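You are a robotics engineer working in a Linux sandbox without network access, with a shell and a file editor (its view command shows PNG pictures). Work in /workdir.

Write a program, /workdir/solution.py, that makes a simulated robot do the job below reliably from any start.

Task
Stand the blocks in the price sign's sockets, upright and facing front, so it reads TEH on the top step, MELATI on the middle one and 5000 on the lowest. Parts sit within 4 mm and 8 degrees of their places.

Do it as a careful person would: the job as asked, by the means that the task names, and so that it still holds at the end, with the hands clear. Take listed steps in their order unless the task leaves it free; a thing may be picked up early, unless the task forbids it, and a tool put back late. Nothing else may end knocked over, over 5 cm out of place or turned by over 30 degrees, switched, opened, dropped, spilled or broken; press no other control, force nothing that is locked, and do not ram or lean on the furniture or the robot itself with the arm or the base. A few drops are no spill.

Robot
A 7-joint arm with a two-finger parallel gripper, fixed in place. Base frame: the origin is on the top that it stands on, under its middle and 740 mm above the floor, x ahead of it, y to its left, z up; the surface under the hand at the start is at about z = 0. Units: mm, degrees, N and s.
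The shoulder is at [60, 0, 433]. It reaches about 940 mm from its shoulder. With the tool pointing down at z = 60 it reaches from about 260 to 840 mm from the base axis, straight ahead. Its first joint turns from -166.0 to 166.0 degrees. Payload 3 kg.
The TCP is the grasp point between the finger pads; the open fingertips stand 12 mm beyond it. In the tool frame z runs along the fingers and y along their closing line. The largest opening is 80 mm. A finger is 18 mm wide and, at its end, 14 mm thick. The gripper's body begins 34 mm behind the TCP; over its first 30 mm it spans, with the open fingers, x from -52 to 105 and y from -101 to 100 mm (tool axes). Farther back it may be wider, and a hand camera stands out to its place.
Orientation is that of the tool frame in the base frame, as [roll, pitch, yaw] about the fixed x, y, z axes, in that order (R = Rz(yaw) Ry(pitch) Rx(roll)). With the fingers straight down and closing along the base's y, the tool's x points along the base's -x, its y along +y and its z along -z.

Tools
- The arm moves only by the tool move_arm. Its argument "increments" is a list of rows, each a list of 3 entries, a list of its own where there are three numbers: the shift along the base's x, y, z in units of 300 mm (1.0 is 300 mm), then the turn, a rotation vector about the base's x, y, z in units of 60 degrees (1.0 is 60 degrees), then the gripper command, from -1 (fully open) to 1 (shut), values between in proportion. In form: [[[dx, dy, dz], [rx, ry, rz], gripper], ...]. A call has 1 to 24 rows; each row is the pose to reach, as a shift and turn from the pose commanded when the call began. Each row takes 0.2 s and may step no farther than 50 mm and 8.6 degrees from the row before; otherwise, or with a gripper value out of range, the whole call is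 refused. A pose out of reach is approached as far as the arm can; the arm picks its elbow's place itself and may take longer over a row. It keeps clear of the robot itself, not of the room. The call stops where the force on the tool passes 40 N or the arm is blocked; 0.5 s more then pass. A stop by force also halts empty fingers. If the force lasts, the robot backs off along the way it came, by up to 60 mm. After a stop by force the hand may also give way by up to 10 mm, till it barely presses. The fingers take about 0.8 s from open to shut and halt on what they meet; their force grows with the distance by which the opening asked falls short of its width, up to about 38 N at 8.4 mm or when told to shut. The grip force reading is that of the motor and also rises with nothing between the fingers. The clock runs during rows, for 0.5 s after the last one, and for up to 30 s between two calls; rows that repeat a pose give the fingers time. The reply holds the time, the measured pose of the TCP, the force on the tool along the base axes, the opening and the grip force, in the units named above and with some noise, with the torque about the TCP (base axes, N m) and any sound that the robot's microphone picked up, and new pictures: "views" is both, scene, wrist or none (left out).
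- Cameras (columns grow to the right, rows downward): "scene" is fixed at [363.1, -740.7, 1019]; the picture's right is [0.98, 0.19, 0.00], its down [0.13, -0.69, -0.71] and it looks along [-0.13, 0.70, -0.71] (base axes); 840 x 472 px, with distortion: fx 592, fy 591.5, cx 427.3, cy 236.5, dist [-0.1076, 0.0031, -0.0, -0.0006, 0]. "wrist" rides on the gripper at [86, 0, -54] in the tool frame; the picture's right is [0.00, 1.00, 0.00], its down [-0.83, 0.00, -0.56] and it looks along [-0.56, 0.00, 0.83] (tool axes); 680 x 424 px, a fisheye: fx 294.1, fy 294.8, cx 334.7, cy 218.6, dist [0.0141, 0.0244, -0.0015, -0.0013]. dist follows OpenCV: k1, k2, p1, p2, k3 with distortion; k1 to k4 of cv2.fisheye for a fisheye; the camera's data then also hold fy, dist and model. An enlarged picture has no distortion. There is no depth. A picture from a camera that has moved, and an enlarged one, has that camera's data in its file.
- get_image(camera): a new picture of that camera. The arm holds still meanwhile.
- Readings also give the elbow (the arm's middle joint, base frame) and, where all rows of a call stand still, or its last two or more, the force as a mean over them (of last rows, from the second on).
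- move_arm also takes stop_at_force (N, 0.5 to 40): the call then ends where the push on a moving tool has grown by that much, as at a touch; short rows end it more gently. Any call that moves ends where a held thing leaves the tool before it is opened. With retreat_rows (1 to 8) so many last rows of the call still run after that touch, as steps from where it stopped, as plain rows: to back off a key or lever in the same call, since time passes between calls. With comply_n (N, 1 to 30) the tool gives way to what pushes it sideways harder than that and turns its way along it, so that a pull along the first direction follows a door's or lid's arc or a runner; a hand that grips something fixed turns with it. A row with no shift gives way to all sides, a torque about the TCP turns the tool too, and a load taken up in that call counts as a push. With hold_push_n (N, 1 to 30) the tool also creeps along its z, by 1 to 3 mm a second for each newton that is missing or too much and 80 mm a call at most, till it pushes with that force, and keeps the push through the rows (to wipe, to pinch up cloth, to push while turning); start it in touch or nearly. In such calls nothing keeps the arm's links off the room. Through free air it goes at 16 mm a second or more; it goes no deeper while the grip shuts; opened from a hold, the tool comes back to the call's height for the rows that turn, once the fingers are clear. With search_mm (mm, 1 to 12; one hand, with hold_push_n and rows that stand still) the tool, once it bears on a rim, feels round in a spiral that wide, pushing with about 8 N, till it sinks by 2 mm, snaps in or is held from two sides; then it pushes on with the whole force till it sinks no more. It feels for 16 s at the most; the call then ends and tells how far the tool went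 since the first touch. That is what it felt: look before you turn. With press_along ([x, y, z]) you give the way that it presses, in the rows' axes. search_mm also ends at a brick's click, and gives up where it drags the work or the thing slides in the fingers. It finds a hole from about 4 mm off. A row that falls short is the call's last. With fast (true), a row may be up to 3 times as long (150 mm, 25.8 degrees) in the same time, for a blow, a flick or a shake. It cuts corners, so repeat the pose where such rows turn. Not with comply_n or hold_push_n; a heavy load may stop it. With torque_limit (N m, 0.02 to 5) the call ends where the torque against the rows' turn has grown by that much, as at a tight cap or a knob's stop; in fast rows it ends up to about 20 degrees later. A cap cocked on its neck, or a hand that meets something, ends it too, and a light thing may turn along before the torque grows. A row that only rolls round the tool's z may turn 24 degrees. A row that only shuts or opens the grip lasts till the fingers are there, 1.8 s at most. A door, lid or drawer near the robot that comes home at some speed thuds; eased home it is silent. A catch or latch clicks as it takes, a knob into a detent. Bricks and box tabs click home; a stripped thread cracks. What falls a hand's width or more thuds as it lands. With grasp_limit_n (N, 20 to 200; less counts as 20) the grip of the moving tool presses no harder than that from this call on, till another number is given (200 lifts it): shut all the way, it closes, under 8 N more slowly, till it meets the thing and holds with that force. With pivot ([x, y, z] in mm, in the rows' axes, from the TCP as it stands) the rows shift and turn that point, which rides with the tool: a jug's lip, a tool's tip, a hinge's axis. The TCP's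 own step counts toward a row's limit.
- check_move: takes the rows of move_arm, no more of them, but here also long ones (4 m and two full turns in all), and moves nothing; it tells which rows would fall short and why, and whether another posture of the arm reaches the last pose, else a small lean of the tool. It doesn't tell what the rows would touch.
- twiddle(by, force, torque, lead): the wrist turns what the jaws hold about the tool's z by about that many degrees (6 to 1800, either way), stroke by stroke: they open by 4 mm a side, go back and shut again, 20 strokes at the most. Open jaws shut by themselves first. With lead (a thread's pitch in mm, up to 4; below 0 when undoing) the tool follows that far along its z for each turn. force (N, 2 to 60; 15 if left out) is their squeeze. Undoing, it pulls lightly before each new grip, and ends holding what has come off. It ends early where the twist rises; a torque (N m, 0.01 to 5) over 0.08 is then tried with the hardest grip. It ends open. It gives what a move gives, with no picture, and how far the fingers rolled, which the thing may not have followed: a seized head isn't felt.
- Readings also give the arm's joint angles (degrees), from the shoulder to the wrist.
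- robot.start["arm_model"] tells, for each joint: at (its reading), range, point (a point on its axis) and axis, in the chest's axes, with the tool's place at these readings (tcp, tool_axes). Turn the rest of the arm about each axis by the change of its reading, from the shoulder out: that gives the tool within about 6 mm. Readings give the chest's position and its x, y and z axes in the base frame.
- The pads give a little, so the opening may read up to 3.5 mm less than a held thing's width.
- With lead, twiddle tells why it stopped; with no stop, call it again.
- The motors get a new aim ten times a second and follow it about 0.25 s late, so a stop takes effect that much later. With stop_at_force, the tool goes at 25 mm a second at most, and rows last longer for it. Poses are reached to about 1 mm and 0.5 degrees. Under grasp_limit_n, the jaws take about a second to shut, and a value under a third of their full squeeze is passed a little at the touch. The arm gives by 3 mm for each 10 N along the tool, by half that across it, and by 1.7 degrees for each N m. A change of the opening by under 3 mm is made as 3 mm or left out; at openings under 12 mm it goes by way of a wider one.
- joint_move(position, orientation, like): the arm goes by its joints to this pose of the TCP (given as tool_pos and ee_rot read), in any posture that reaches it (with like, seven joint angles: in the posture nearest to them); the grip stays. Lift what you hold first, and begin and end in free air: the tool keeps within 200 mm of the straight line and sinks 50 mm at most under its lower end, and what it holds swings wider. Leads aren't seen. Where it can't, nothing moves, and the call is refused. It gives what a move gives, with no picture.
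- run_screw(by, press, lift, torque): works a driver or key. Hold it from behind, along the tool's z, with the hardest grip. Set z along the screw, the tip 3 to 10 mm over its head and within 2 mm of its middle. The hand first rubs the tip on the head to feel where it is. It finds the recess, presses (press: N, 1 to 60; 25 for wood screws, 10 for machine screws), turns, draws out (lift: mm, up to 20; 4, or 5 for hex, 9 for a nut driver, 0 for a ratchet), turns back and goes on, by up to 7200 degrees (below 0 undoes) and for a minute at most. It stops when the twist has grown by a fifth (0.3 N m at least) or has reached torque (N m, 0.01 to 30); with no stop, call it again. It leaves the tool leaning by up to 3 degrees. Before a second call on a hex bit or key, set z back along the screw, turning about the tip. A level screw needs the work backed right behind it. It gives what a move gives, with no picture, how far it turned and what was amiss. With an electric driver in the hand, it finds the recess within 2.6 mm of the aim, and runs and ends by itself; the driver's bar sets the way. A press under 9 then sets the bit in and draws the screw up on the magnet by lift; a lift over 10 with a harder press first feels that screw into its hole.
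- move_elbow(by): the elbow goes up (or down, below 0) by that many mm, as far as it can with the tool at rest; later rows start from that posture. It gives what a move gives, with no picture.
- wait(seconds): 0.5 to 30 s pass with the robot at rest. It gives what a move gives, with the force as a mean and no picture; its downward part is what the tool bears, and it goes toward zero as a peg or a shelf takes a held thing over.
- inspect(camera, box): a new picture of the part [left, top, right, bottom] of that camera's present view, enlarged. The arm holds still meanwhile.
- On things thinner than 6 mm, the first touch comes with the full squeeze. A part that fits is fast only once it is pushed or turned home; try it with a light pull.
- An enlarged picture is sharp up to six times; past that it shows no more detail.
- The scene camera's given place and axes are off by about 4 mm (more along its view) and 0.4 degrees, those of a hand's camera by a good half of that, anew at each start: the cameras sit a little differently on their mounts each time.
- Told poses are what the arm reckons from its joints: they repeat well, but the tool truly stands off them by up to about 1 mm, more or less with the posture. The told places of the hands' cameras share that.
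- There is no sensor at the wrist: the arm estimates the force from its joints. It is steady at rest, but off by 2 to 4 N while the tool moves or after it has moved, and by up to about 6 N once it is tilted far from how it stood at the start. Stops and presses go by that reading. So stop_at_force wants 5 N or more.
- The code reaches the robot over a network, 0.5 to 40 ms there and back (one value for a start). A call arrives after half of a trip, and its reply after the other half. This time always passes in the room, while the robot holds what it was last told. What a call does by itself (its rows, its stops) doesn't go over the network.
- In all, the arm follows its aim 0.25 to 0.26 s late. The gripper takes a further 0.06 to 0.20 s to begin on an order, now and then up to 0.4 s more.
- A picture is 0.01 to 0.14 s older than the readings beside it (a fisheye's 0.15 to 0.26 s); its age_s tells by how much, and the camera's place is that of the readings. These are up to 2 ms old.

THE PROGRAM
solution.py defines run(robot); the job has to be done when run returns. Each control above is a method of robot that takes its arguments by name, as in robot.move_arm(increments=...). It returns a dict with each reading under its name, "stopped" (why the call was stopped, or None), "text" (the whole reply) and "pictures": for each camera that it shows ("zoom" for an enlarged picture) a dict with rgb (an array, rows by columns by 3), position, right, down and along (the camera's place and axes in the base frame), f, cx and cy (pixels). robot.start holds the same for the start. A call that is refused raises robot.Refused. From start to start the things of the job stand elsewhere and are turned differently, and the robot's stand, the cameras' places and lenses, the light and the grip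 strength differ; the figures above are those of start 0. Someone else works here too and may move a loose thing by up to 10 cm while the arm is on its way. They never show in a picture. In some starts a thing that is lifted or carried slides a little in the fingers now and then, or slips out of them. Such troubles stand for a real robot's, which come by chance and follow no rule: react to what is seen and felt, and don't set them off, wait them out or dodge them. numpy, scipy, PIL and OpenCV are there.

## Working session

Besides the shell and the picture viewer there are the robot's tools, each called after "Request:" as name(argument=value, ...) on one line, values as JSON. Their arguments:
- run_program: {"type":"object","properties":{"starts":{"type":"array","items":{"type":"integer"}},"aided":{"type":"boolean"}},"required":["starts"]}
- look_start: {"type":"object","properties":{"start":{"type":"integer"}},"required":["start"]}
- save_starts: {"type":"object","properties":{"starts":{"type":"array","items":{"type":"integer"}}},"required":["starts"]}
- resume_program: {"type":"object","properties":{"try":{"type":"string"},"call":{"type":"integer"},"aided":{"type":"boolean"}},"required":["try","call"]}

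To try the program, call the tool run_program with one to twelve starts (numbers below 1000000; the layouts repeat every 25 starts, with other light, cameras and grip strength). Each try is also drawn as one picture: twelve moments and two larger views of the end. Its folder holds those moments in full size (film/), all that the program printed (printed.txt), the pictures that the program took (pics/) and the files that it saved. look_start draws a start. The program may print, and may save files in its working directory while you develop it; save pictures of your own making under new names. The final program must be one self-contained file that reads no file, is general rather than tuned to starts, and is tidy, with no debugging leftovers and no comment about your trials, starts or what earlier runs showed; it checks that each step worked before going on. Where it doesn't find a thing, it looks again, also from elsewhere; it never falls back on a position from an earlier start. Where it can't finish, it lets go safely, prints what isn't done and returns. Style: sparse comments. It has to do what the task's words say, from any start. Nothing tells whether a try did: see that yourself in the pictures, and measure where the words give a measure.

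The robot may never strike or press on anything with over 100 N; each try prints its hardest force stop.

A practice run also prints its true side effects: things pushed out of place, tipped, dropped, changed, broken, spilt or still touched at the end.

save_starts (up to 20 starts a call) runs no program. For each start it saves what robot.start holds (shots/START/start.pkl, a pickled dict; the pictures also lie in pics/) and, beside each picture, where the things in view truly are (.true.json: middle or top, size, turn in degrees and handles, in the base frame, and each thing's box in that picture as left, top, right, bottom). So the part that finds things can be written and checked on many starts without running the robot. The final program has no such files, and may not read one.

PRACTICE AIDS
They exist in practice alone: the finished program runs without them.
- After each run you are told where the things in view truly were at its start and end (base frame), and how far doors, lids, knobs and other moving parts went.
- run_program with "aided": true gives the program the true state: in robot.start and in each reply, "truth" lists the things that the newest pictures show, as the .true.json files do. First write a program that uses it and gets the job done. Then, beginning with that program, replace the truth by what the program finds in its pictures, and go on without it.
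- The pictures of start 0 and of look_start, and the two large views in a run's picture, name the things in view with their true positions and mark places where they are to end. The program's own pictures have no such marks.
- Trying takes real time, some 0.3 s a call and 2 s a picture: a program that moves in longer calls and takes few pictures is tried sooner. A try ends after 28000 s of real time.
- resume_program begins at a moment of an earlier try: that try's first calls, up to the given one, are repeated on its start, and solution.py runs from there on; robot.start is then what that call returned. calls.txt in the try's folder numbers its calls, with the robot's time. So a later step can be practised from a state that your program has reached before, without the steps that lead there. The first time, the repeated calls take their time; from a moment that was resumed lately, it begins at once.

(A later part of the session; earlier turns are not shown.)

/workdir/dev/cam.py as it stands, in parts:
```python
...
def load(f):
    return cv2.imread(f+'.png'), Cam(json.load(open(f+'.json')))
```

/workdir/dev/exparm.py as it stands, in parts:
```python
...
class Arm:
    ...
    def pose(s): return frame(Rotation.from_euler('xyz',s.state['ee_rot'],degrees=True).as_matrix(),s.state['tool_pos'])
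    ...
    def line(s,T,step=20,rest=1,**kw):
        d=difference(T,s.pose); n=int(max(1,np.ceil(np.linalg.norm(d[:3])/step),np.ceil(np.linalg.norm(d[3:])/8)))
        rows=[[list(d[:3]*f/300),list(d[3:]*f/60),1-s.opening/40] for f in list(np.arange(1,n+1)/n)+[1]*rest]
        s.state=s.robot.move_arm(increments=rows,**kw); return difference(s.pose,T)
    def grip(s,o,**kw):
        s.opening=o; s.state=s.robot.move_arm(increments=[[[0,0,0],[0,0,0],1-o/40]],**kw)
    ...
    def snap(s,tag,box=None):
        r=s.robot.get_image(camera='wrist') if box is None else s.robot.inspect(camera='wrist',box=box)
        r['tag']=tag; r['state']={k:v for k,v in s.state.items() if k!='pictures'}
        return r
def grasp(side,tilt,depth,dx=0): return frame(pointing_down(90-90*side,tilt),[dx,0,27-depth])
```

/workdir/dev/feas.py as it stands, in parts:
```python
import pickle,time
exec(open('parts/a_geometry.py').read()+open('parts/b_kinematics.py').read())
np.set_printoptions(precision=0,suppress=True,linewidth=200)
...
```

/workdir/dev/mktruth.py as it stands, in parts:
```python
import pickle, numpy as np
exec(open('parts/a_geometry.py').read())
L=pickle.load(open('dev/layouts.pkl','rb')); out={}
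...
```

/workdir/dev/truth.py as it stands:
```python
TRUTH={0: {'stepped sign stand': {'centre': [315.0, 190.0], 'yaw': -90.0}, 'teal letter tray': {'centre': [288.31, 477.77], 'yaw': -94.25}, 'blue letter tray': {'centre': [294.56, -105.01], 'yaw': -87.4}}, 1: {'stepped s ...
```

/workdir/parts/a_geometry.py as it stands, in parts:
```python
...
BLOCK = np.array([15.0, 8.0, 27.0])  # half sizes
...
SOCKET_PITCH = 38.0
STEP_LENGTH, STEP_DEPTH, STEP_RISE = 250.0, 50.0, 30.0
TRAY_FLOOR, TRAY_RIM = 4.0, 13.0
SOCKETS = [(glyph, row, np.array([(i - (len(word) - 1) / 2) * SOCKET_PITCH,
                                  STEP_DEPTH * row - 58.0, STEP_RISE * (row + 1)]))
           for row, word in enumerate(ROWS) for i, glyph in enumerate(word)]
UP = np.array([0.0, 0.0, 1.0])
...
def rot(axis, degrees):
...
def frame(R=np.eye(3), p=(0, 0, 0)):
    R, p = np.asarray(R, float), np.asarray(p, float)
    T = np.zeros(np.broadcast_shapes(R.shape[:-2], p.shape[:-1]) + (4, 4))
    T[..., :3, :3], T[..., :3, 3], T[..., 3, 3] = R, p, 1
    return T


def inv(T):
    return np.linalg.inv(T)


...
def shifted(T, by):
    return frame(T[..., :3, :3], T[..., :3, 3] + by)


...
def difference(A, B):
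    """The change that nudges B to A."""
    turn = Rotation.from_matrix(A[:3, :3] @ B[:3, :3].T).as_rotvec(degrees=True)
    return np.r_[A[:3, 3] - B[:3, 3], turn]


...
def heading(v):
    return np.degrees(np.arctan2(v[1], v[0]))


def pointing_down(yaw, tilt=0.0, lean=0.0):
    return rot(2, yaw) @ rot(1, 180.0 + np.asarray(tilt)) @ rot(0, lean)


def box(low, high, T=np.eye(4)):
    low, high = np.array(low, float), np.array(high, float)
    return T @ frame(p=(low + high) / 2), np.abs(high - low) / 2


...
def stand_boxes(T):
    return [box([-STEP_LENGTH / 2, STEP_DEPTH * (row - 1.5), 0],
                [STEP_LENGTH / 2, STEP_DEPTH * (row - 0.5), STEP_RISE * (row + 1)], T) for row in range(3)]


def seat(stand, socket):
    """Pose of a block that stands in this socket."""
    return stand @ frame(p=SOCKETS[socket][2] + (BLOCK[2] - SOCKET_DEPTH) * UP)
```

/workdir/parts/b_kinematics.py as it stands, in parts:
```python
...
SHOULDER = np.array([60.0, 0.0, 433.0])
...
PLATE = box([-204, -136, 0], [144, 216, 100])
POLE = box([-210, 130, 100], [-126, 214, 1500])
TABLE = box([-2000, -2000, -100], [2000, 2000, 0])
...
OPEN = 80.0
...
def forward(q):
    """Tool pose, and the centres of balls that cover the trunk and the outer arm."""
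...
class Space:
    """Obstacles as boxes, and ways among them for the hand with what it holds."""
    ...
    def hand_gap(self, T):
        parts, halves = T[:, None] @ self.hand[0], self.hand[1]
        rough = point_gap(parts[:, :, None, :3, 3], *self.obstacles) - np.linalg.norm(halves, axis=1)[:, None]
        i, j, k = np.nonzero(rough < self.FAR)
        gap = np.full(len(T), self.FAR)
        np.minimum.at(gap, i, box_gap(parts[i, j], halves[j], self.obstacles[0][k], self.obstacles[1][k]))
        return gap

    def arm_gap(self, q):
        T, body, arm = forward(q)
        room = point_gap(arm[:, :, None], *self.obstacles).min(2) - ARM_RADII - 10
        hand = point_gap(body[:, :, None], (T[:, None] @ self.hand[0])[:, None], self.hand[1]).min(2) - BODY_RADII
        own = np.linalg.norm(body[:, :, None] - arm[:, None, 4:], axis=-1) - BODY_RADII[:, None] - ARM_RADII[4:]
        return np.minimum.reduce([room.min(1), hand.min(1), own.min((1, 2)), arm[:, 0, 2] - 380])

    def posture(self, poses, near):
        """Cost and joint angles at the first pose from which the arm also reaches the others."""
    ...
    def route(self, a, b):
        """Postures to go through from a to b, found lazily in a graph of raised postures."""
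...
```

View /workdir/dev/t.png

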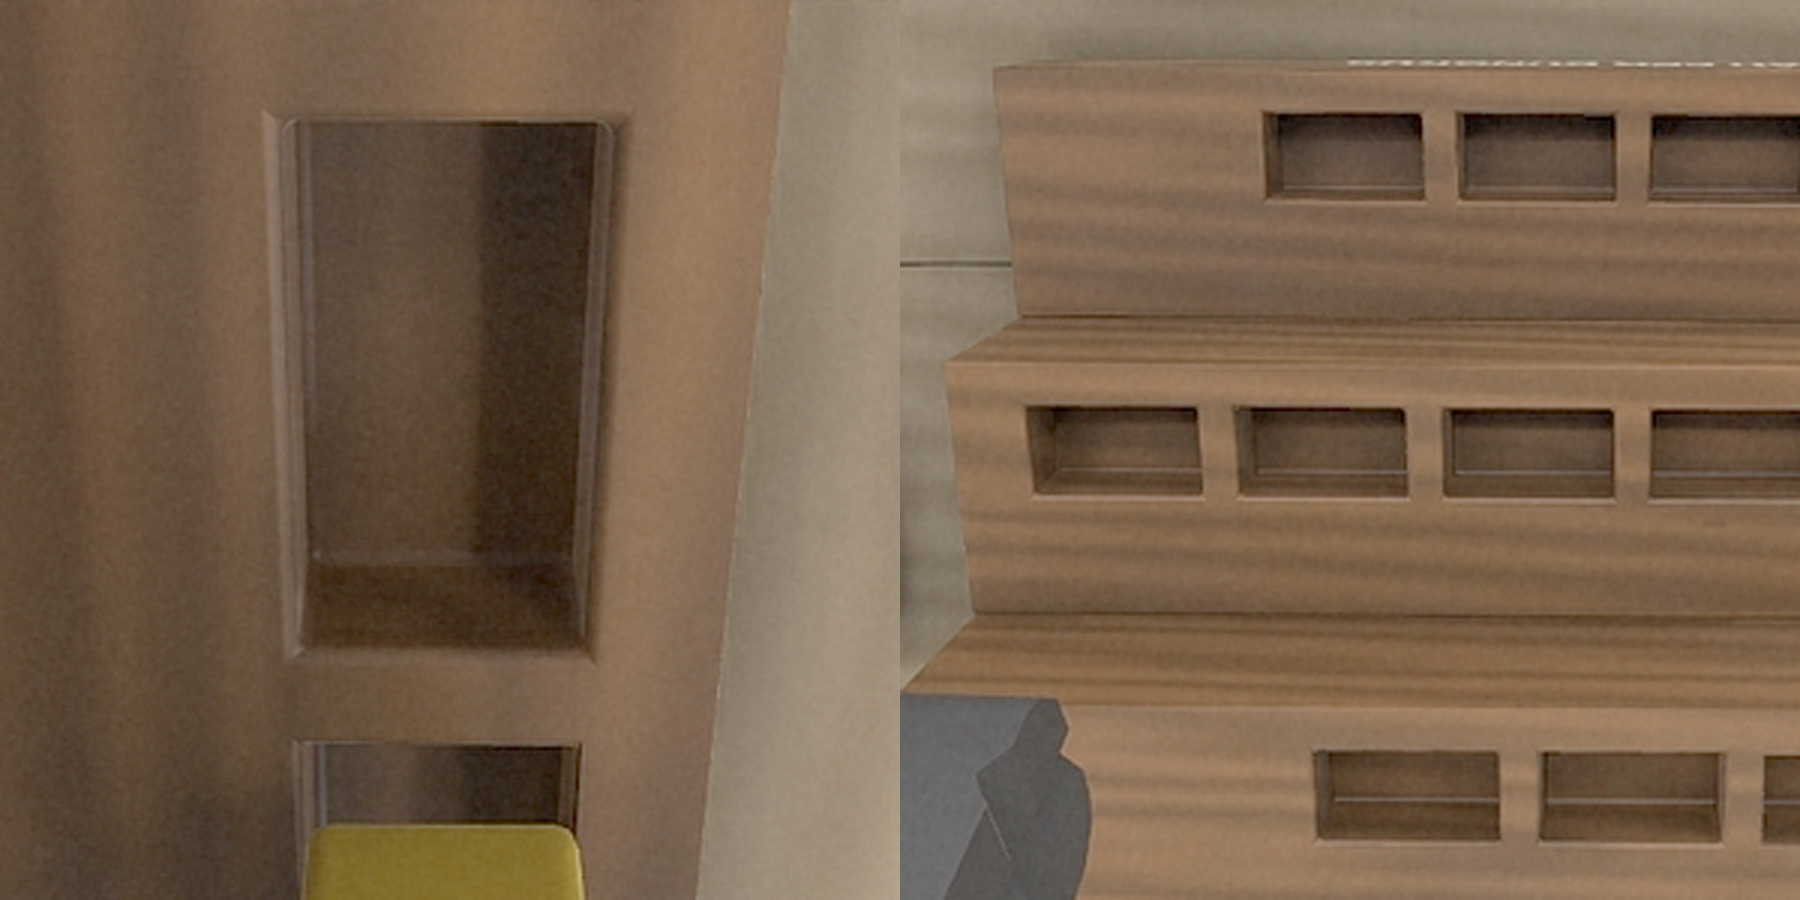

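```bash
cd /workdir && cat dev/exp3.py; python - <<'EOF'
import pickle
L=pickle.load(open('dev/layouts.pkl','rb'))
for t in L[0][:20]: print(t)
EOF
```

```text
np.set_printoptions(precision=2,suppress=True,linewidth=200)
class Arm:
    def __init__(s, robot):
        s.robot=robot; s.state=robot.start; s.opening=OPEN
        c=robot.start['pictures']['wrist']
        s.mount=inv(s.pose)@frame(np.array([c['right'],c['down'],c['along']]).T,c['position'])
    @property
    def pose(s): return frame(Rotation.from_euler('xyz',s.state['ee_rot'],degrees=True).as_matrix(),s.state['tool_pos'])
    @property
    def q(s): return np.array(s.state['joint angles'])
    def line(s,T,step=20,rest=1,**kw):
        d=difference(T,s.pose); n=int(max(1,np.ceil(np.linalg.norm(d[:3])/step),np.ceil(np.linalg.norm(d[3:])/8)))
        rows=[[list(d[:3]*f/300),list(d[3:]*f/60),1-s.opening/40] for f in list(np.arange(1,n+1)/n)+[1]*rest]
        s.state=s.robot.move_arm(increments=rows,**kw); return difference(s.pose,T)
    def grip(s,o,**kw):
        s.opening=o; s.state=s.robot.move_arm(increments=[[[0,0,0],[0,0,0],1-o/40]],**kw)
    def travel(s,space,q):
        way=space.route(s.q,q)
        if way is None: print('NO ROUTE'); raise Trouble
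        for w in way:
            T=forward(w)[0]; t0=s.state['t']; dq=np.abs(w-s.q).max()
            s.state=s.robot.joint_move(position=T[:3,3].tolist(),orientation=Rotation.from_matrix(T[:3,:3]).as_euler('xyz',degrees=True).tolist(),like=w.tolist())
            print('  hop dq %.0f dt %.1f'%(dq,s.state['t']-t0),'err',difference(s.pose,T),'qerr %.1f'%np.abs(s.q-w).max(),w.round())
            if s.state['stopped']: raise Trouble
    def snap(s,tag,box=None):
        r=s.robot.get_image(camera='wrist') if box is None else s.robot.inspect(camera='wrist',box=box)
        r['tag']=tag; r['state']={k:v for k,v in s.state.items() if k!='pictures'}
        return r
def grasp(side,tilt,depth,dx=0): return frame(pointing_down(90-90*side,tilt),[dx,0,27-depth])
def run(robot):
    a=Arm(robot); th={}
    def note(r):
        for t in r['truth']:
            if 'tray' in t['name'] or 'stand' in t['name'] or 'shirt' in t['name']: th[t['name']]=t
        return r
    note(robot.start)
    fixed=[PLATE,POLE,TABLE]
    sp=Space(fixed+[box([-1000,-1000,0],[1000,1000,150])],OPEN)
    for az in (10,60,-45):
        T=frame(pointing_down(az,15),SHOULDER*[1,1,0]+rot(2,az)@[370,0,430]); c,q=sp.posture([T],a.q); a.travel(sp,q); a.line(T); note(a.snap('survey'))
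    c0=th['stepped sign stand']['centre'][:2]; th={**min(TRUTH.values(),key=lambda d:np.linalg.norm(np.subtract(d['stepped sign stand']['centre'],c0))),**{k:v for k,v in th.items() if 'shirt' in k}}
    note=lambda r:r
    P=lambda t,z=0: frame(rot(2,t['yaw']),[*t['centre'][:2],z])
    def model():
        S=P(th['stepped sign stand']); B=[]
        for n,rows in (('teal letter tray',('L0E ','5M0T')),('blue letter tray',(' TA0','HI E'))):
            for j,w in enumerate(rows):
                for i,g in enumerate(w):
                    if g!=' ': B.append([g,P(th[n])@frame(p=[(i-1.5)*58,(j-.5)*85,31])])
        return S,B
    S,B=model()
    sh=th.get('green t-shirt',{'centre':(P(th['teal letter tray'])@[-280,0,0,1])[:3]})['centre']; fixed.append(box([sh[0]-80,sh[1]-80,0],[sh[0]+80,sh[1]+80,110]))
    def space(o,skip=None,held=None): return Space(fixed+stand_boxes(S)+[(b[1],BLOCK) for b in B if b is not skip],o,held)
    def goto(cands,tag):
        sp=space(a.opening); best=min(((*sp.posture([T],a.q),T) for T in cands if sp.hand_gap(T[None])[0]>10),key=lambda x:x[0])
        a.travel(sp,best[1]); a.line(best[2]); note(a.snap(tag)); note(a.snap(tag+'zoom',[170,20,500,300]))
    for name,z,yaws in (('teal letter tray',30,(90,)),('stepped sign stand',60,(90,)),('stepped sign stand',60,(0,180)),('blue letter tray',30,(90,))):
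        T0=P(th[name],z); c=[]
        for y in yaws:
            for t in (0,10,20,-15,-30):
                for back in (0,50,100):
                    R=T0[:3,:3]@pointing_down(y,t); cam=T0[:3,3]+rot(2,th[name]['yaw']+y)@[-100-back,0,240]
                    c.append(frame(R,cam-R@a.mount[:3,3]))
        goto(c,name)
    a.grip(32)
    for k,(g,row,_) in enumerate(SOCKETS[:8]):
        best=None
        for b in B:
            if b[0]!=g or len(b)>2: continue
            for side in (1,-1):
                for tilt in (0,10,-10,20):
                    G=grasp(side,tilt,9); seg=np.array([shifted(b[1]@G,h*UP) for h in (66,44,22,0)]); seg2=np.array([shifted(seat(S,k)@G,h*UP) for h in (62,44,22,4)])
                    sp=space(32,b)
                    if min(sp.hand_gap(seg).min(),sp.hand_gap(seg2).min())<2: continue
                    c,q=sp.posture(seg[[0,3]],a.q)
                    if q is None: continue
                    c2,q2=sp.posture(seg2[[0,3]],q); c+=c2+abs(tilt)*5+(side>0)*60
                    if c<np.inf and (best is None or c<best[0]): best=(c,b,G,seg,seg2,q,q2,side,tilt)
        if best is None: print('no plan',k); continue
        c,b,G,seg,seg2,q,q2,side,tilt=best
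        print('== socket',k,g,'side',side,tilt,b[1][:3,3],'call',LOG.n)
        a.travel(space(32),q); print('  hover',a.line(seg[2]@frame(p=[0,0,-12]))); r=a.snap('hover')
        tb=min((t for t in r['truth'] if 'block' in t['name']),key=lambda t:np.linalg.norm(t['centre']-b[1][:3,3]))
        print('  truth',tb['centre'],tb['yaw']); 
        if np.linalg.norm(tb['centre']-b[1][:3,3])>3: print('MOVED',[(t['name'],t['centre'],t.get('yaw')) for t in r['truth']]); return
        print('  down',a.line(seg[3],step=12),a.state['wrist_force']); G0=inv(a.pose)@b[1]
        a.grip(0); print('  grip',a.state['grip_width'],a.state['grasp_force'],a.state['wrist_force'],a.state['t'])
        print('  up',a.line(seg[0]),a.state['grip_width']); a.snap('held'); a.snap('heldzoom',[265,150,405,380])
        a.travel(space(16,b,inv(G)),q2); print('  over',a.line(seg2[0]),a.state['grip_width']); a.snap('over')
        if a.state['grip_width']<8: print('LOST'); return
        low=shifted(seg2[3],11*UP)
        for i in range(3): print('  low',a.line(low,step=15))
        a.snap('low'); a.snap('lowzoom',[235,110,435,380]); f0=a.state['wrist_force']
        print('  insert',a.line(shifted(seg2[3],-3*UP),step=2,rest=0,stop_at_force=6),f0,a.state['wrist_force'])
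        if a.pose[2,3]>seg2[3][2,3]+3:
            p0=a.pose
            a.state=robot.move_arm(increments=[[[0,0,0],[0,0,0],1]]*2,hold_push_n=8,search_mm=4,press_along=[0,0,-1])
            print('  search',difference(a.pose,seg2[3]),a.state['text'])
        a.snap('in'); a.grip(30); a.line(seg2[0]); r=a.snap('placed'); b[1]=seat(S,k); b.append(1)
        tb=min((t for t in r['truth'] if 'block' in t['name']),key=lambda t:np.linalg.norm(t['centre']-b[1][:3,3]))
        print('  placed',tb['centre'],tb['yaw'],tb['tilt'],b[1][:3,3],[(t['centre'],t['yaw']) for t in r['truth'] if 'stand' in t['name']])
        a.grip(32)
{'name': 'stepped sign stand', 'centre': [315.0, 190.0, 45.0], 'size': [250.0, 150.0, 90.0], 'yaw': -90.0, 'tilt': 0, 'foot_top_z': [0.0, 90.0], 'box': [50, 57, 244, 209]}
{'name': 'letter block', 'centre': [251.0, -78.0, 31.0], 'size': [30.0, 16.0, 54.0], 'yaw': -87.0, 'tilt': 0, 'foot_top_z': [4.0, 58.0], 'box': [-8, 105, 30, 132]}
{'name': 'letter block', 'centre': [244.0, 452.0, 31.0], 'size': [30.0, 16.0, 54.0], 'yaw': -94.0, 'tilt': 0, 'foot_top_z': [4.0, 58.0], 'box': [320, 49, 353, 69]}
{'name': 'letter block', 'centre': [333.0, -16.0, 31.0], 'size': [30.0, 16.0, 54.0], 'yaw': -87.0, 'tilt': 0, 'foot_top_z': [4.0, 58.0], 'box': [29, 147, 64, 173]}
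{'name': 'letter block', 'centre': [333.0, 503.0, 31.0], 'size': [30.0, 16.0, 54.0], 'yaw': -94.0, 'tilt': 0, 'foot_top_z': [4.0, 58.0], 'box': [365, 123, 400, 154]}
{'name': 'letter block', 'centre': [341.0, -190.0, 31.0], 'size': [30.0, 16.0, 54.0], 'yaw': -87.0, 'tilt': 0, 'foot_top_z': [4.0, 58.0], 'box': [-14, 161, 15, 183]}
{'name': 'letter block', 'centre': [252.0, 568.0, 31.0], 'size': [30.0, 16.0, 54.0], 'yaw': -94.0, 'tilt': 0, 'foot_top_z': [4.0, 58.0], 'box': [422, 61, 467, 86]}
{'name': 'letter block', 'centre': [253.0, -136.0, 31.0], 'size': [30.0, 16.0, 54.0], 'yaw': -87.0, 'tilt': 0, 'foot_top_z': [4.0, 58.0], 'box': [-10, 119, -2, 134]}
{'name': 'letter block', 'centre': [324.0, 388.0, 31.0], 'size': [30.0, 16.0, 54.0], 'yaw': -94.0, 'tilt': 0, 'foot_top_z': [4.0, 58.0], 'box': [261, 117, 296, 146]}
{'name': 'letter block', 'centre': [336.0, -74.0, 31.0], 'size': [30.0, 16.0, 54.0], 'yaw': -87.0, 'tilt': 0, 'foot_top_z': [4.0, 58.0], 'box': [12, 153, 43, 177]}
{'name': 'number block', 'centre': [337.0, 561.0, 31.0], 'size': [30.0, 16.0, 54.0], 'yaw': -94.0, 'tilt': 0, 'foot_top_z': [4.0, 58.0], 'box': [410, 129, 449, 159]}
{'name': 'number block', 'centre': [248.0, 510.0, 31.0], 'size': [30.0, 16.0, 54.0], 'yaw': -94.0, 'tilt': 0, 'foot_top_z': [4.0, 58.0], 'box': [374, 54, 413, 76]}
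{'name': 'number block', 'centre': [256.0, -194.0, 31.0], 'size': [30.0, 16.0, 54.0], 'yaw': -87.0, 'tilt': 0, 'foot_top_z': [4.0, 58.0]}
{'name': 'number block', 'centre': [329.0, 446.0, 31.0], 'size': [30.0, 16.0, 54.0], 'yaw': -94.0, 'tilt': 0, 'foot_top_z': [4.0, 58.0], 'box': [315, 120, 345, 149]}
{'name': 'teal letter tray', 'centre': [291.0, 478.0, 7.0], 'size': [240.0, 165.0, 13.0], 'yaw': -94.0, 'tilt': 0, 'foot_top_z': [0.0, 13.0], 'box': [246, 22, 479, 173]}
{'name': 'green t-shirt', 'centre': [267.0, 753.0, 37.0], 'corners': [[171.0, 727.0, 7.0], [196.0, 645.0, 8.0], [379.0, 772.0, 10.0], [336.0, 855.0, 6.0]], 'top_z': 136.0, 'own_corners': [[257.0, 669.0, 2.0], [239.0, 759.0, 2.0], [368.0, 769.0, 1.0], [192.0, 695.0, 1.0]], 'lies_open': 0.17, 'neck': [336.0, 840.0, 7.0], 'box': [479, 6, 651, 186]}
```

```bash
cd /workdir && python - <<'EOF'
import re
s=open('parts/a_geometry.py').read()
s=s.replace("STEP_LENGTH, STEP_DEPTH, STEP_RISE = 250.0, 50.0, 30.0","STEP_LENGTH, STEP_DEPTH, STEP_TOPS = 250.0, 50.0, (26.0, 58.0, 90.0)")
s=s.replace("STEP_RISE * (row + 1)","STEP_TOPS[row]")
open('parts/a_geometry.py','w').write(s)
s=open('parts/b_kinematics.py').read()
s=s.replace("[room.min(1), hand.min(1), own.min((1, 2)), arm[:, 0, 2] - 380]","[room.min(1), hand.min(1) - 28, own.min((1, 2)) - 22, arm[:, 0, 2] - 380]")
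open('parts/b_kinematics.py','w').write(s)
EOF
cat > dev/exp7.py <<'EOF'
def run(robot):
    a=Arm(robot)
    def hop(w,depth=0):
        T=forward(w)[0]; q0=a.q
        try: a.state=robot.joint_move(position=T[:3,3].tolist(),orientation=Rotation.from_matrix(T[:3,:3]).as_euler('xyz',degrees=True).tolist(),like=w.tolist())
        except robot.Refused:
            if depth>2: raise Trouble
            hop((q0+w)/2,depth+1); hop(w,depth+1)
    def travel(sp,q):
        way=sp.route(a.q,q)
        if way is None: print('NO ROUTE'); raise Trouble
        for w in way: hop(w)
    def still(): a.state=robot.move_arm(increments=[[[0,0,0],[0,0,0],1-a.opening/40]])
    def scene(tag):
        r=robot.get_image(camera='scene'); r['tag']='scene '+tag; return r['truth']
    tr=scene('0')+robot.start['truth']
    c0=[t for t in tr if 'stand' in t['name']][0]['centre'][:2]
    th=min(TRUTH.values(),key=lambda d:np.linalg.norm(np.subtract(d['stepped sign stand']['centre'],c0)))
    P=lambda t,z=0: frame(rot(2,t['yaw']),[*t['centre'][:2],z])
    S=[P(th['stepped sign stand'])]; B=[]
    for n,rows in (('teal letter tray',('L0E ','5M0T')),('blue letter tray',(' TA0','HI E'))):
        for j,w in enumerate(rows):
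            for i,g in enumerate(w):
                if g!=' ': B.append([g,P(th[n])@frame(p=[(i-1.5)*58,(j-.5)*85,31])])
    fixed=[PLATE,POLE,TABLE]; seen={}
    sh=(P(th['teal letter tray'])@[-280,0,0,1])[:3]; fixed.append(box([sh[0]-80,sh[1]-80,0],[sh[0]+80,sh[1]+80,110]))
    def space(o,skip=None,held=None): return Space(fixed+stand_boxes(S[0])+[(b[1],BLOCK) for b in B if b is not skip],o,held)
    def watch(tag,tr,held=None):
        changed=False; odd=[]; left=[b for b in B if b is not held]
        for t in tr:
            if 'block' in t['name']:
                m=[b for b in left if np.linalg.norm(b[1][:3,3]-t['centre'])<3]
                if m: left=[b for b in left if b is not m[0]]
                elif held is None or np.linalg.norm(a.pose[:3,3]-t['centre'])>40: odd.append(t)
            else:
                if t['name'] in seen and np.linalg.norm(np.subtract(seen[t['name']]['centre'],t['centre']))>2.5:
                    print('!!',tag,'t',a.state['t'],'call',LOG.n,t['name'],seen[t['name']]['centre'],seen[t['name']].get('yaw'),'->',t['centre'],t.get('yaw'))
                    if 'stand' in t['name']: S[0]=P(t); changed=True
                seen[t['name']]=t
        for t in odd:
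            same=[b for b in left if b[0].isdigit()==('number' in t['name'])] or [held]
            b=min(same,key=lambda b:np.linalg.norm(b[1][:3,3]-t['centre']))
            print('!!',tag,'t',a.state['t'],'call',LOG.n,'block',b[0],b[1][:3,3],'%.0f'%heading(b[1][:,0]),'->',t['centre'],t['yaw'],t['tilt'])
            b[1]=P(t,t['centre'][2]); changed=True; left=[x for x in left if x is not b]
            if t['tilt']>5: b.append(1)
        return changed
    watch('start',tr)
    sp=Space(fixed+[box([-1000,-1000,0],[1000,1000,150])],OPEN)
    for az in (10,60,-45):
        T=frame(pointing_down(az,15),SHOULDER*[1,1,0]+rot(2,az)@[370,0,430]); c,q=sp.posture([T],a.q); travel(sp,q); still(); watch('survey',a.snap('survey')['truth'])
    def goto(cands,tag):
        sp=space(a.opening); best=min(((*sp.posture([T],a.q),T) for T in cands if sp.hand_gap(T[None])[0]>10),key=lambda x:x[0])
        travel(sp,best[1]); still(); watch(tag,a.snap(tag)['truth']); a.snap(tag+'zoom',[170,10,500,290])
    for name,z,yaws in (('teal letter tray',30,(90,)),('stepped sign stand',60,(90,)),('stepped sign stand',60,(0,180)),('blue letter tray',30,(90,))):
        T0=P(th[name],z); c=[]
        for y in yaws:
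            for t in (0,10,20,-15,-30):
                for back in (0,50,100):
                    R=T0[:3,:3]@pointing_down(y,t); cam=T0[:3,3]+rot(2,th[name]['yaw']+y)@[-100-back,0,240]
                    c.append(frame(R,cam-R@a.mount[:3,3]))
        goto(c,name)
    a.grip(32)
    def one(k,g):
        best=None
        for b in B:
            if b[0]!=g or len(b)>2: continue
            for side in (1,-1):
                for tilt in (0,10,-10,20,-20,30):
                    G=grasp(side,tilt,6); seg=np.array([shifted(b[1]@G,h*UP) for h in (66,44,22,0)]); seg2=np.array([shifted(seat(S[0],k)@G,h*UP) for h in (62,44,22,2)])
                    sp=space(32,b)
                    if min(sp.hand_gap(seg).min(),sp.hand_gap(seg2).min())<2: continue
                    c,q=sp.posture(seg[[0,3]],a.q)
                    if q is None: continue
                    c2,q2=sp.posture(seg2[[0,3]],q); c+=c2+abs(tilt)*5+(side>0)*60
                    if c<np.inf and (best is None or c<best[0]): best=(c,b,G,seg,seg2,q,q2,side,tilt)
        if best is None: print('no plan',k); return True
        c,b,G,seg,seg2,q,q2,side,tilt=best
        print('== socket',k,g,'side',side,tilt,'call',LOG.n)
        travel(space(32),q); a.line(seg[1]); r=a.snap('hover'); r['block']=b[1].copy()
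        if watch('hover',r['truth']+scene('hover')): return False
        a.line(seg[3],step=12,stop_at_force=10)
        if a.state['stopped']: a.line(seg[0]); watch('blocked',scene('blocked')); return False
        a.grip(0); w=a.state['grip_width']; a.line(seg[0])
        if w<8: a.grip(32); watch('empty',scene('empty')); return False
        travel(space(16,b,inv(G)),q2); a.line(seg2[2]); r=a.snap('over'); r['k']=k; a.snap('overzoom',[225,90,445,380])
        tr=r['truth']+scene('over')
        if a.state['grip_width']<8:
            print('!! LOST',LOG.n,a.state['t']); a.grip(32); a.line(seg2[0]); b[1]=shifted(b[1],UP*10); watch('lost',tr); b.append(1); return True
        tb=min((t for t in tr if 'block' in t['name']),key=lambda t:np.linalg.norm(t['centre']-a.pose[:3,3]))
        e=tb['centre']-(a.pose@inv(G))[:3,3]
        print('  in hand',e,tb['tilt'],a.state['grip_width'],'!! SLID' if np.abs(e).max()>2 or tb['tilt']>2 else '')
        if watch('over',tr,b): seg2=np.array([shifted(seat(S[0],k)@G,h*UP) for h in (62,44,22,2)]); a.line(shifted(a.pose,UP*70)); a.line(shifted(seg2[0],UP*30)); a.line(seg2[2])
        if np.abs(e).max()>1.5: seg2=shifted(seg2,-e); a.line(seg2[2])
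        a.line(shifted(seg2[3],-2*UP),step=4,rest=0,stop_at_force=20)
        if a.pose[2,3]>seg2[3][2,3]+2:
            a.state=robot.move_arm(increments=[[[0,0,0],[0,0,0],1]]*2,hold_push_n=8,search_mm=4,press_along=[0,0,-1])
            print('  search',difference(a.pose,seg2[3]))
        a.grip(32); a.line(seg2[0]); r=a.snap('placed'); r['k']=k; b[1]=seat(S[0],k); b.append(1); watch('placed',r['truth'])
        return True
    for k,(g,row,_) in enumerate(SOCKETS):
        for i in range(3):
            try:
                if one(k,g): break
            except Trouble: print('trouble')
    a.line(shifted(a.pose,UP*80)); watch('end',scene('end'))
EOF
cat parts/a_geometry.py parts/b_kinematics.py dev/truth.py dev/exparm.py dev/exp7.py dev/log.py > solution.py
```

```text
(no output)
```

Request:
run_program(starts=[33,27,46,34], aided=true)

```text
start 33: the program crashed; ended at 0 s after 1 calls; force stops 0; side effects: none; picture: runs/014_start33/film.png
truly, at the start (base frame, mm): stepped sign stand middle [322.0, 288.0, 45.0], turned -97.0 degrees; letter block middle [255.0, 18.0, 31.0], turned -87.0 degrees; letter block middle [281.0, 541.0, 31.0], turned -70.0 degrees; letter block middle [337.0, 80.0, 31.0], turned -87.0 degrees; letter block middle [341.0, 625.0, 31.0], turned -70.0 degrees; letter block middle [346.0, -93.0, 31.0], turned -87.0 degrees; letter block middle [241.0, 650.0, 31.0], turned -70.0 degrees; letter block middle [258.0, -40.0, 31.0], turned -87.0 degrees; letter block middle [380.0, 516.0, 31.0], turned -70.0 degrees; letter block middle [340.0, 22.0, 31.0], turned -87.0 degrees; number block middle [321.0, 679.0, 31.0], turned -70.0 degrees; number block middle [261.0, 596.0, 31.0], turned -70.0 degrees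; number block middle [261.0, -98.0, 31.0], turned -87.0 degrees; number block middle [360.0, 570.0, 31.0], turned -70.0 degrees; teal letter tray middle [313.0, 584.0, 7.0], turned -70.0 degrees
truly, at the end (base frame, mm): stepped sign stand middle [322.0, 288.0, 45.0], turned -97.0 degrees; letter block middle [255.0, 18.0, 31.0], turned -87.0 degrees; letter block middle [281.0, 541.0, 31.0], turned -70.0 degrees; letter block middle [337.0, 80.0, 31.0], turned -87.0 degrees; letter block middle [341.0, 625.0, 31.0], turned -70.0 degrees; letter block middle [346.0, -93.0, 31.0], turned -87.0 degrees; letter block middle [241.0, 650.0, 31.0], turned -70.0 degrees; letter block middle [258.0, -40.0, 31.0], turned -87.0 degrees; letter block middle [380.0, 516.0, 31.0], turned -70.0 degrees; letter block middle [340.0, 22.0, 31.0], turned -87.0 degrees; number block middle [321.0, 679.0, 31.0], turned -70.0 degrees; number block middle [261.0, 596.0, 31.0], turned -70.0 degrees; number block middle [261.0, -98.0, 31.0], turned -87.0 degrees; number block middle [360.0, 570.0, 31.0], turned -70.0 degrees; teal letter tray middle [313.0, 584.0, 7.0], turned -70.0 degrees
real 1 s, cpu 0 s
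Traceback (most recent call last):
  File "solution.py", line 447, in run
    _run(LOG)
    ~~~~^^^^^
  File "solution.py", line 364, in run
    watch('start',tr)
    ~~~~~^^^^^^^^^^^^
  File "solution.py", line 359, in watch
    b=min(same,key=lambda b:np.linalg.norm(b[1][:3,3]-t['centre']))
  File "solution.py", line 359, in <lambda>
    b=min(same,key=lambda b:np.linalg.norm(b[1][:3,3]-t['centre']))
                                           ~^^^
TypeError: 'NoneType' object is not subscriptable

start 27: the program crashed; ended at 0 s after 1 calls; force stops 0; side effects: none; picture: runs/014_start27/film.png
truly, at the start (base frame, mm): stepped sign stand middle [487.0, 58.0, 45.0], turned -135.0 degrees; letter block middle [274.0, -89.0, 31.0], turned -134.0 degrees; letter block middle [622.0, 273.0, 31.0], turned -142.0 degrees; letter block middle [375.0, -106.0, 31.0], turned -134.0 degrees; letter block middle [720.0, 242.0, 31.0], turned -142.0 degrees; letter block middle [255.0, -232.0, 31.0], turned -134.0 degrees; letter block middle [713.0, 345.0, 31.0], turned -142.0 degrees; letter block middle [234.0, -132.0, 31.0], turned -134.0 degrees; letter block middle [629.0, 171.0, 31.0], turned -142.0 degrees; letter block middle [335.0, -148.0, 31.0], turned -134.0 degrees; number block middle [766.0, 278.0, 31.0], turned -142.0 degrees; number block middle [668.0, 309.0, 31.0], turned -142.0 degrees; number block middle [194.0, -174.0, 31.0], turned -134.0 degrees; number block middle [675.0, 206.0, 31.0], turned -142.0 degrees; teal letter tray middle [673.0, 256.0, 7.0], turned -142.0 degrees
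truly, at the end (base frame, mm): stepped sign stand middle [487.0, 58.0, 45.0], turned -135.0 degrees; letter block middle [274.0, -89.0, 31.0], turned -134.0 degrees; letter block middle [622.0, 273.0, 31.0], turned -142.0 degrees; letter block middle [375.0, -106.0, 31.0], turned -134.0 degrees; letter block middle [720.0, 242.0, 31.0], turned -142.0 degrees; letter block middle [255.0, -232.0, 31.0], turned -134.0 degrees; letter block middle [713.0, 345.0, 31.0], turned -142.0 degrees; letter block middle [234.0, -132.0, 31.0], turned -134.0 degrees; letter block middle [629.0, 171.0, 31.0], turned -142.0 degrees; letter block middle [335.0, -148.0, 31.0], turned -134.0 degrees; number block middle [766.0, 278.0, 31.0], turned -142.0 degrees; number block middle [668.0, 309.0, 31.0], turned -142.0 degrees; number block middle [194.0, -174.0, 31.0], turned -134.0 degrees; number block middle [675.0, 206.0, 31.0], turned -142.0 degrees; teal letter tray middle [673.0, 256.0, 7.0], turned -142.0 degrees
real 1 s, cpu 0 s
Traceback (most recent call last):
  File "solution.py", line 447, in run
    _run(LOG)
    ~~~~^^^^^
  File "solution.py", line 364, in run
    watch('start',tr)
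    ~~~~~^^^^^^^^^^^^
  File "solution.py", line 359, in watch
    b=min(same,key=lambda b:np.linalg.norm(b[1][:3,3]-t['centre']))
  File "solution.py", line 359, in <lambda>
    b=min(same,key=lambda b:np.linalg.norm(b[1][:3,3]-t['centre']))
                                           ~^^^
TypeError: 'NoneType' object is not subscriptable

start 46: the program crashed; ended at 0 s after 1 calls; force stops 0; side effects: none; picture: runs/014_start46/film.png
truly, at the start (base frame, mm): stepped sign stand middle [396.0, -299.0, 45.0], turned -175.0 degrees; letter block middle [116.0, -240.0, 31.0], turned -161.0 degrees; letter block middle [680.0, -262.0, 31.0], turned 177.0 degrees; letter block middle [199.0, -301.0, 31.0], turned -161.0 degrees; letter block middle [734.0, -350.0, 31.0], turned 177.0 degrees; letter block middle [34.0, -359.0, 31.0], turned -161.0 degrees; letter block middle [796.0, -268.0, 31.0], turned 177.0 degrees; letter block middle [61.0, -259.0, 31.0], turned -161.0 degrees; letter block middle [618.0, -344.0, 31.0], turned 177.0 degrees; letter block middle [144.0, -320.0, 31.0], turned -161.0 degrees; number block middle [792.0, -352.0, 31.0], turned 177.0 degrees; number block middle [738.0, -265.0, 31.0], turned 177.0 degrees; number block middle [6.0, -279.0, 31.0], turned -161.0 degrees; number block middle [676.0, -347.0, 31.0], turned 177.0 degrees; blue letter tray middle [103.0, -292.0, 7.0], turned -161.0 degrees
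truly, at the end (base frame, mm): stepped sign stand middle [396.0, -299.0, 45.0], turned -175.0 degrees; letter block middle [116.0, -240.0, 31.0], turned -161.0 degrees; letter block middle [680.0, -262.0, 31.0], turned 177.0 degrees; letter block middle [199.0, -301.0, 31.0], turned -161.0 degrees; letter block middle [734.0, -350.0, 31.0], turned 177.0 degrees; letter block middle [34.0, -359.0, 31.0], turned -161.0 degrees; letter block middle [796.0, -268.0, 31.0], turned 177.0 degrees; letter block middle [61.0, -259.0, 31.0], turned -161.0 degrees; letter block middle [618.0, -344.0, 31.0], turned 177.0 degrees; letter block middle [144.0, -320.0, 31.0], turned -161.0 degrees; number block middle [792.0, -352.0, 31.0], turned 177.0 degrees; number block middle [738.0, -265.0, 31.0], turned 177.0 degrees; number block middle [6.0, -279.0, 31.0], turned -161.0 degrees; number block middle [676.0, -347.0, 31.0], turned 177.0 degrees; blue letter tray middle [103.0, -292.0, 7.0], turned -161.0 degrees
real 1 s, cpu 0 s
Traceback (most recent call last):
  File "solution.py", line 447, in run
    _run(LOG)
    ~~~~^^^^^
  File "solution.py", line 364, in run
    watch('start',tr)
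    ~~~~~^^^^^^^^^^^^
  File "solution.py", line 359, in watch
    b=min(same,key=lambda b:np.linalg.norm(b[1][:3,3]-t['centre']))
  File "solution.py", line 359, in <lambda>
    b=min(same,key=lambda b:np.linalg.norm(b[1][:3,3]-t['centre']))
                                           ~^^^
TypeError: 'NoneType' object is not subscriptable

start 34: the program crashed; ended at 0 s after 1 calls; force stops 0; side effects: none; picture: runs/014_start34/film.png
truly, at the start (base frame, mm): stepped sign stand middle [571.0, 116.0, 45.0], turned 126.0 degrees; letter block middle [322.0, 41.0, 31.0], turned -122.0 degrees; letter block middle [663.0, 371.0, 31.0], turned -154.0 degrees; letter block middle [425.0, 45.0, 31.0], turned -122.0 degrees; letter block middle [753.0, 320.0, 31.0], turned -154.0 degrees; letter block middle [332.0, -102.0, 31.0], turned -122.0 degrees; letter block middle [767.0, 422.0, 31.0], turned -154.0 degrees; letter block middle [291.0, -8.0, 31.0], turned -122.0 degrees; letter block middle [649.0, 269.0, 31.0], turned -154.0 degrees; letter block middle [394.0, -4.0, 31.0], turned -122.0 degrees; number block middle [805.0, 345.0, 31.0], turned -154.0 degrees; number block middle [715.0, 396.0, 31.0], turned -154.0 degrees; number block middle [260.0, -57.0, 31.0], turned -122.0 degrees; number block middle [701.0, 294.0, 31.0], turned -154.0 degrees; blue letter tray middle [345.0, -7.0, 7.0], turned -122.0 degrees
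truly, at the end (base frame, mm): stepped sign stand middle [571.0, 116.0, 45.0], turned 126.0 degrees; letter block middle [322.0, 41.0, 31.0], turned -122.0 degrees; letter block middle [663.0, 371.0, 31.0], turned -154.0 degrees; letter block middle [425.0, 45.0, 31.0], turned -122.0 degrees; letter block middle [753.0, 320.0, 31.0], turned -154.0 degrees; letter block middle [332.0, -102.0, 31.0], turned -122.0 degrees; letter block middle [767.0, 422.0, 31.0], turned -154.0 degrees; letter block middle [291.0, -8.0, 31.0], turned -122.0 degrees; letter block middle [649.0, 269.0, 31.0], turned -154.0 degrees; letter block middle [394.0, -4.0, 31.0], turned -122.0 degrees; number block middle [805.0, 345.0, 31.0], turned -154.0 degrees; number block middle [715.0, 396.0, 31.0], turned -154.0 degrees; number block middle [260.0, -57.0, 31.0], turned -122.0 degrees; number block middle [701.0, 294.0, 31.0], turned -154.0 degrees; blue letter tray middle [345.0, -7.0, 7.0], turned -122.0 degrees
real 1 s, cpu 0 s
Traceback (most recent call last):
  File "solution.py", line 447, in run
    _run(LOG)
    ~~~~^^^^^
  File "solution.py", line 364, in run
    watch('start',tr)
    ~~~~~^^^^^^^^^^^^
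  File "solution.py", line 359, in watch
    b=min(same,key=lambda b:np.linalg.norm(b[1][:3,3]-t['centre']))
  File "solution.py", line 359, in <lambda>
    b=min(same,key=lambda b:np.linalg.norm(b[1][:3,3]-t['centre']))
                                           ~^^^
TypeError: 'NoneType' object is not subscriptable
```

```bash
cd /workdir && python - <<'EOF'
s=open('dev/exp7.py').read()
s=s.replace("        for t in tr:\n            if 'block'","        for t in {tuple(t['centre']):t for t in tr}.values():\n            if 'block'")
s=s.replace("            b=min(same,key","            if same==[None]: print('!! odd',t); continue\n            b=min(same,key")
open('dev/exp7.py','w').write(s)
EOF
cat parts/a_geometry.py parts/b_kinematics.py dev/truth.py dev/exparm.py dev/exp7.py dev/log.py > solution.py; rm -rf runs/014*
```

```text
(no output)
```

Request:
run_program(starts=[33], aided=true)

```text
start 33: the program ran to its end; ended at 251 s after 236 calls; force stops 0; side effects: none; picture: runs/015_start33/film.png
truly, at the start (base frame, mm): stepped sign stand middle [322.0, 288.0, 45.0], turned -97.0 degrees; letter block middle [255.0, 18.0, 31.0], turned -87.0 degrees; letter block middle [281.0, 541.0, 31.0], turned -70.0 degrees; letter block middle [337.0, 80.0, 31.0], turned -87.0 degrees; letter block middle [341.0, 625.0, 31.0], turned -70.0 degrees; letter block middle [346.0, -93.0, 31.0], turned -87.0 degrees; letter block middle [241.0, 650.0, 31.0], turned -70.0 degrees; letter block middle [258.0, -40.0, 31.0], turned -87.0 degrees; letter block middle [380.0, 516.0, 31.0], turned -70.0 degrees; letter block middle [340.0, 22.0, 31.0], turned -87.0 degrees; number block middle [321.0, 679.0, 31.0], turned -70.0 degrees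; number block middle [261.0, 596.0, 31.0], turned -70.0 degrees; number block middle [261.0, -98.0, 31.0], turned -87.0 degrees; number block middle [360.0, 570.0, 31.0], turned -70.0 degrees; teal letter tray middle [313.0, 584.0, 7.0], turned -70.0 degrees
truly, at the end (base frame, mm): stepped sign stand middle [322.0, 288.0, 45.0], turned -97.0 degrees; letter block middle [255.0, 18.0, 31.0], turned -87.0 degrees; letter block middle [321.0, 346.0, 73.0], turned -97.0 degrees; letter block middle [359.0, 245.0, 105.0], turned -97.0 degrees; letter block middle [325.0, 383.0, 73.0], turned -97.0 degrees; letter block middle [364.0, 283.0, 105.0], turned -97.0 degrees; letter block middle [316.0, 308.0, 73.0], turned -97.0 degrees; letter block middle [312.0, 271.0, 73.0], turned -97.0 degrees; letter block middle [307.0, 232.0, 73.0], turned -97.0 degrees; letter block middle [303.0, 194.0, 73.0], turned -97.0 degrees; number block middle [272.0, 352.0, 41.0], turned -97.0 degrees; number block middle [263.0, 592.0, 31.0], turned -69.0 degrees; number block middle [258.0, 239.0, 41.0], turned -97.0 degrees; number block middle [262.0, 276.0, 41.0], turned -97.0 degrees; blue letter tray middle [302.0, -9.0, 7.0], turned -87.0 degrees; teal letter tray middle [313.0, 584.0, 7.0], turned -70.0 degrees
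== socket 0 5 side -1 0 call 29
  in hand [-0.1  -0.36 -0.  ] 0 16.0 
== socket 1 0 side -1 0 call 47
   [54] move_arm t=58.8 STOPPED: stopped in row 5: the held thing left the tool; the commanded pose is now the measured one []
!! LOST 60 63.2
!! lost t 65.8 call 62 block 0 [260.27 595.85  41.  ] -70 -> [263.0, 592.0, 31.0] -69.0 0
== socket 2 0 side -1 0 call 62
  in hand [ 0.12  0.09 -1.1 ] 0 15.3 
== socket 3 0 side -1 0 call 80
  in hand [ 0.26  0.4  -0.  ] 0 16.0 
== socket 4 M side -1 0 call 97
  in hand [ 0.   -0.56  0.1 ] 0 16.0 
== socket 5 E side -1 0 call 115
  in hand [ 0.02 -0.33  0.1 ] 0 16.0 
== socket 6 L side -1 0 call 132
  in hand [0.43 0.06 0.2 ] 0 16.0 
== socket 7 A side 1 30 call 149
  in hand [0.81 0.57 0.3 ] 1 16.0 
== socket 8 T side -1 0 call 166
  in hand [ 0.02 -0.46  0.2 ] 1 16.0 
== socket 9 I side -1 0 call 184
  in hand [ 0.4 -0.8 -0.6] 0 16.0 
no plan 10
== socket 11 E side -1 0 call 201
  in hand [ 0.22 -0.33  1.  ] 0 16.0 
== socket 12 H side -1 0 call 217
  in hand [-0.14 -0.63  0.1 ] 0 16.0 
real 404 s, cpu 9 s
```

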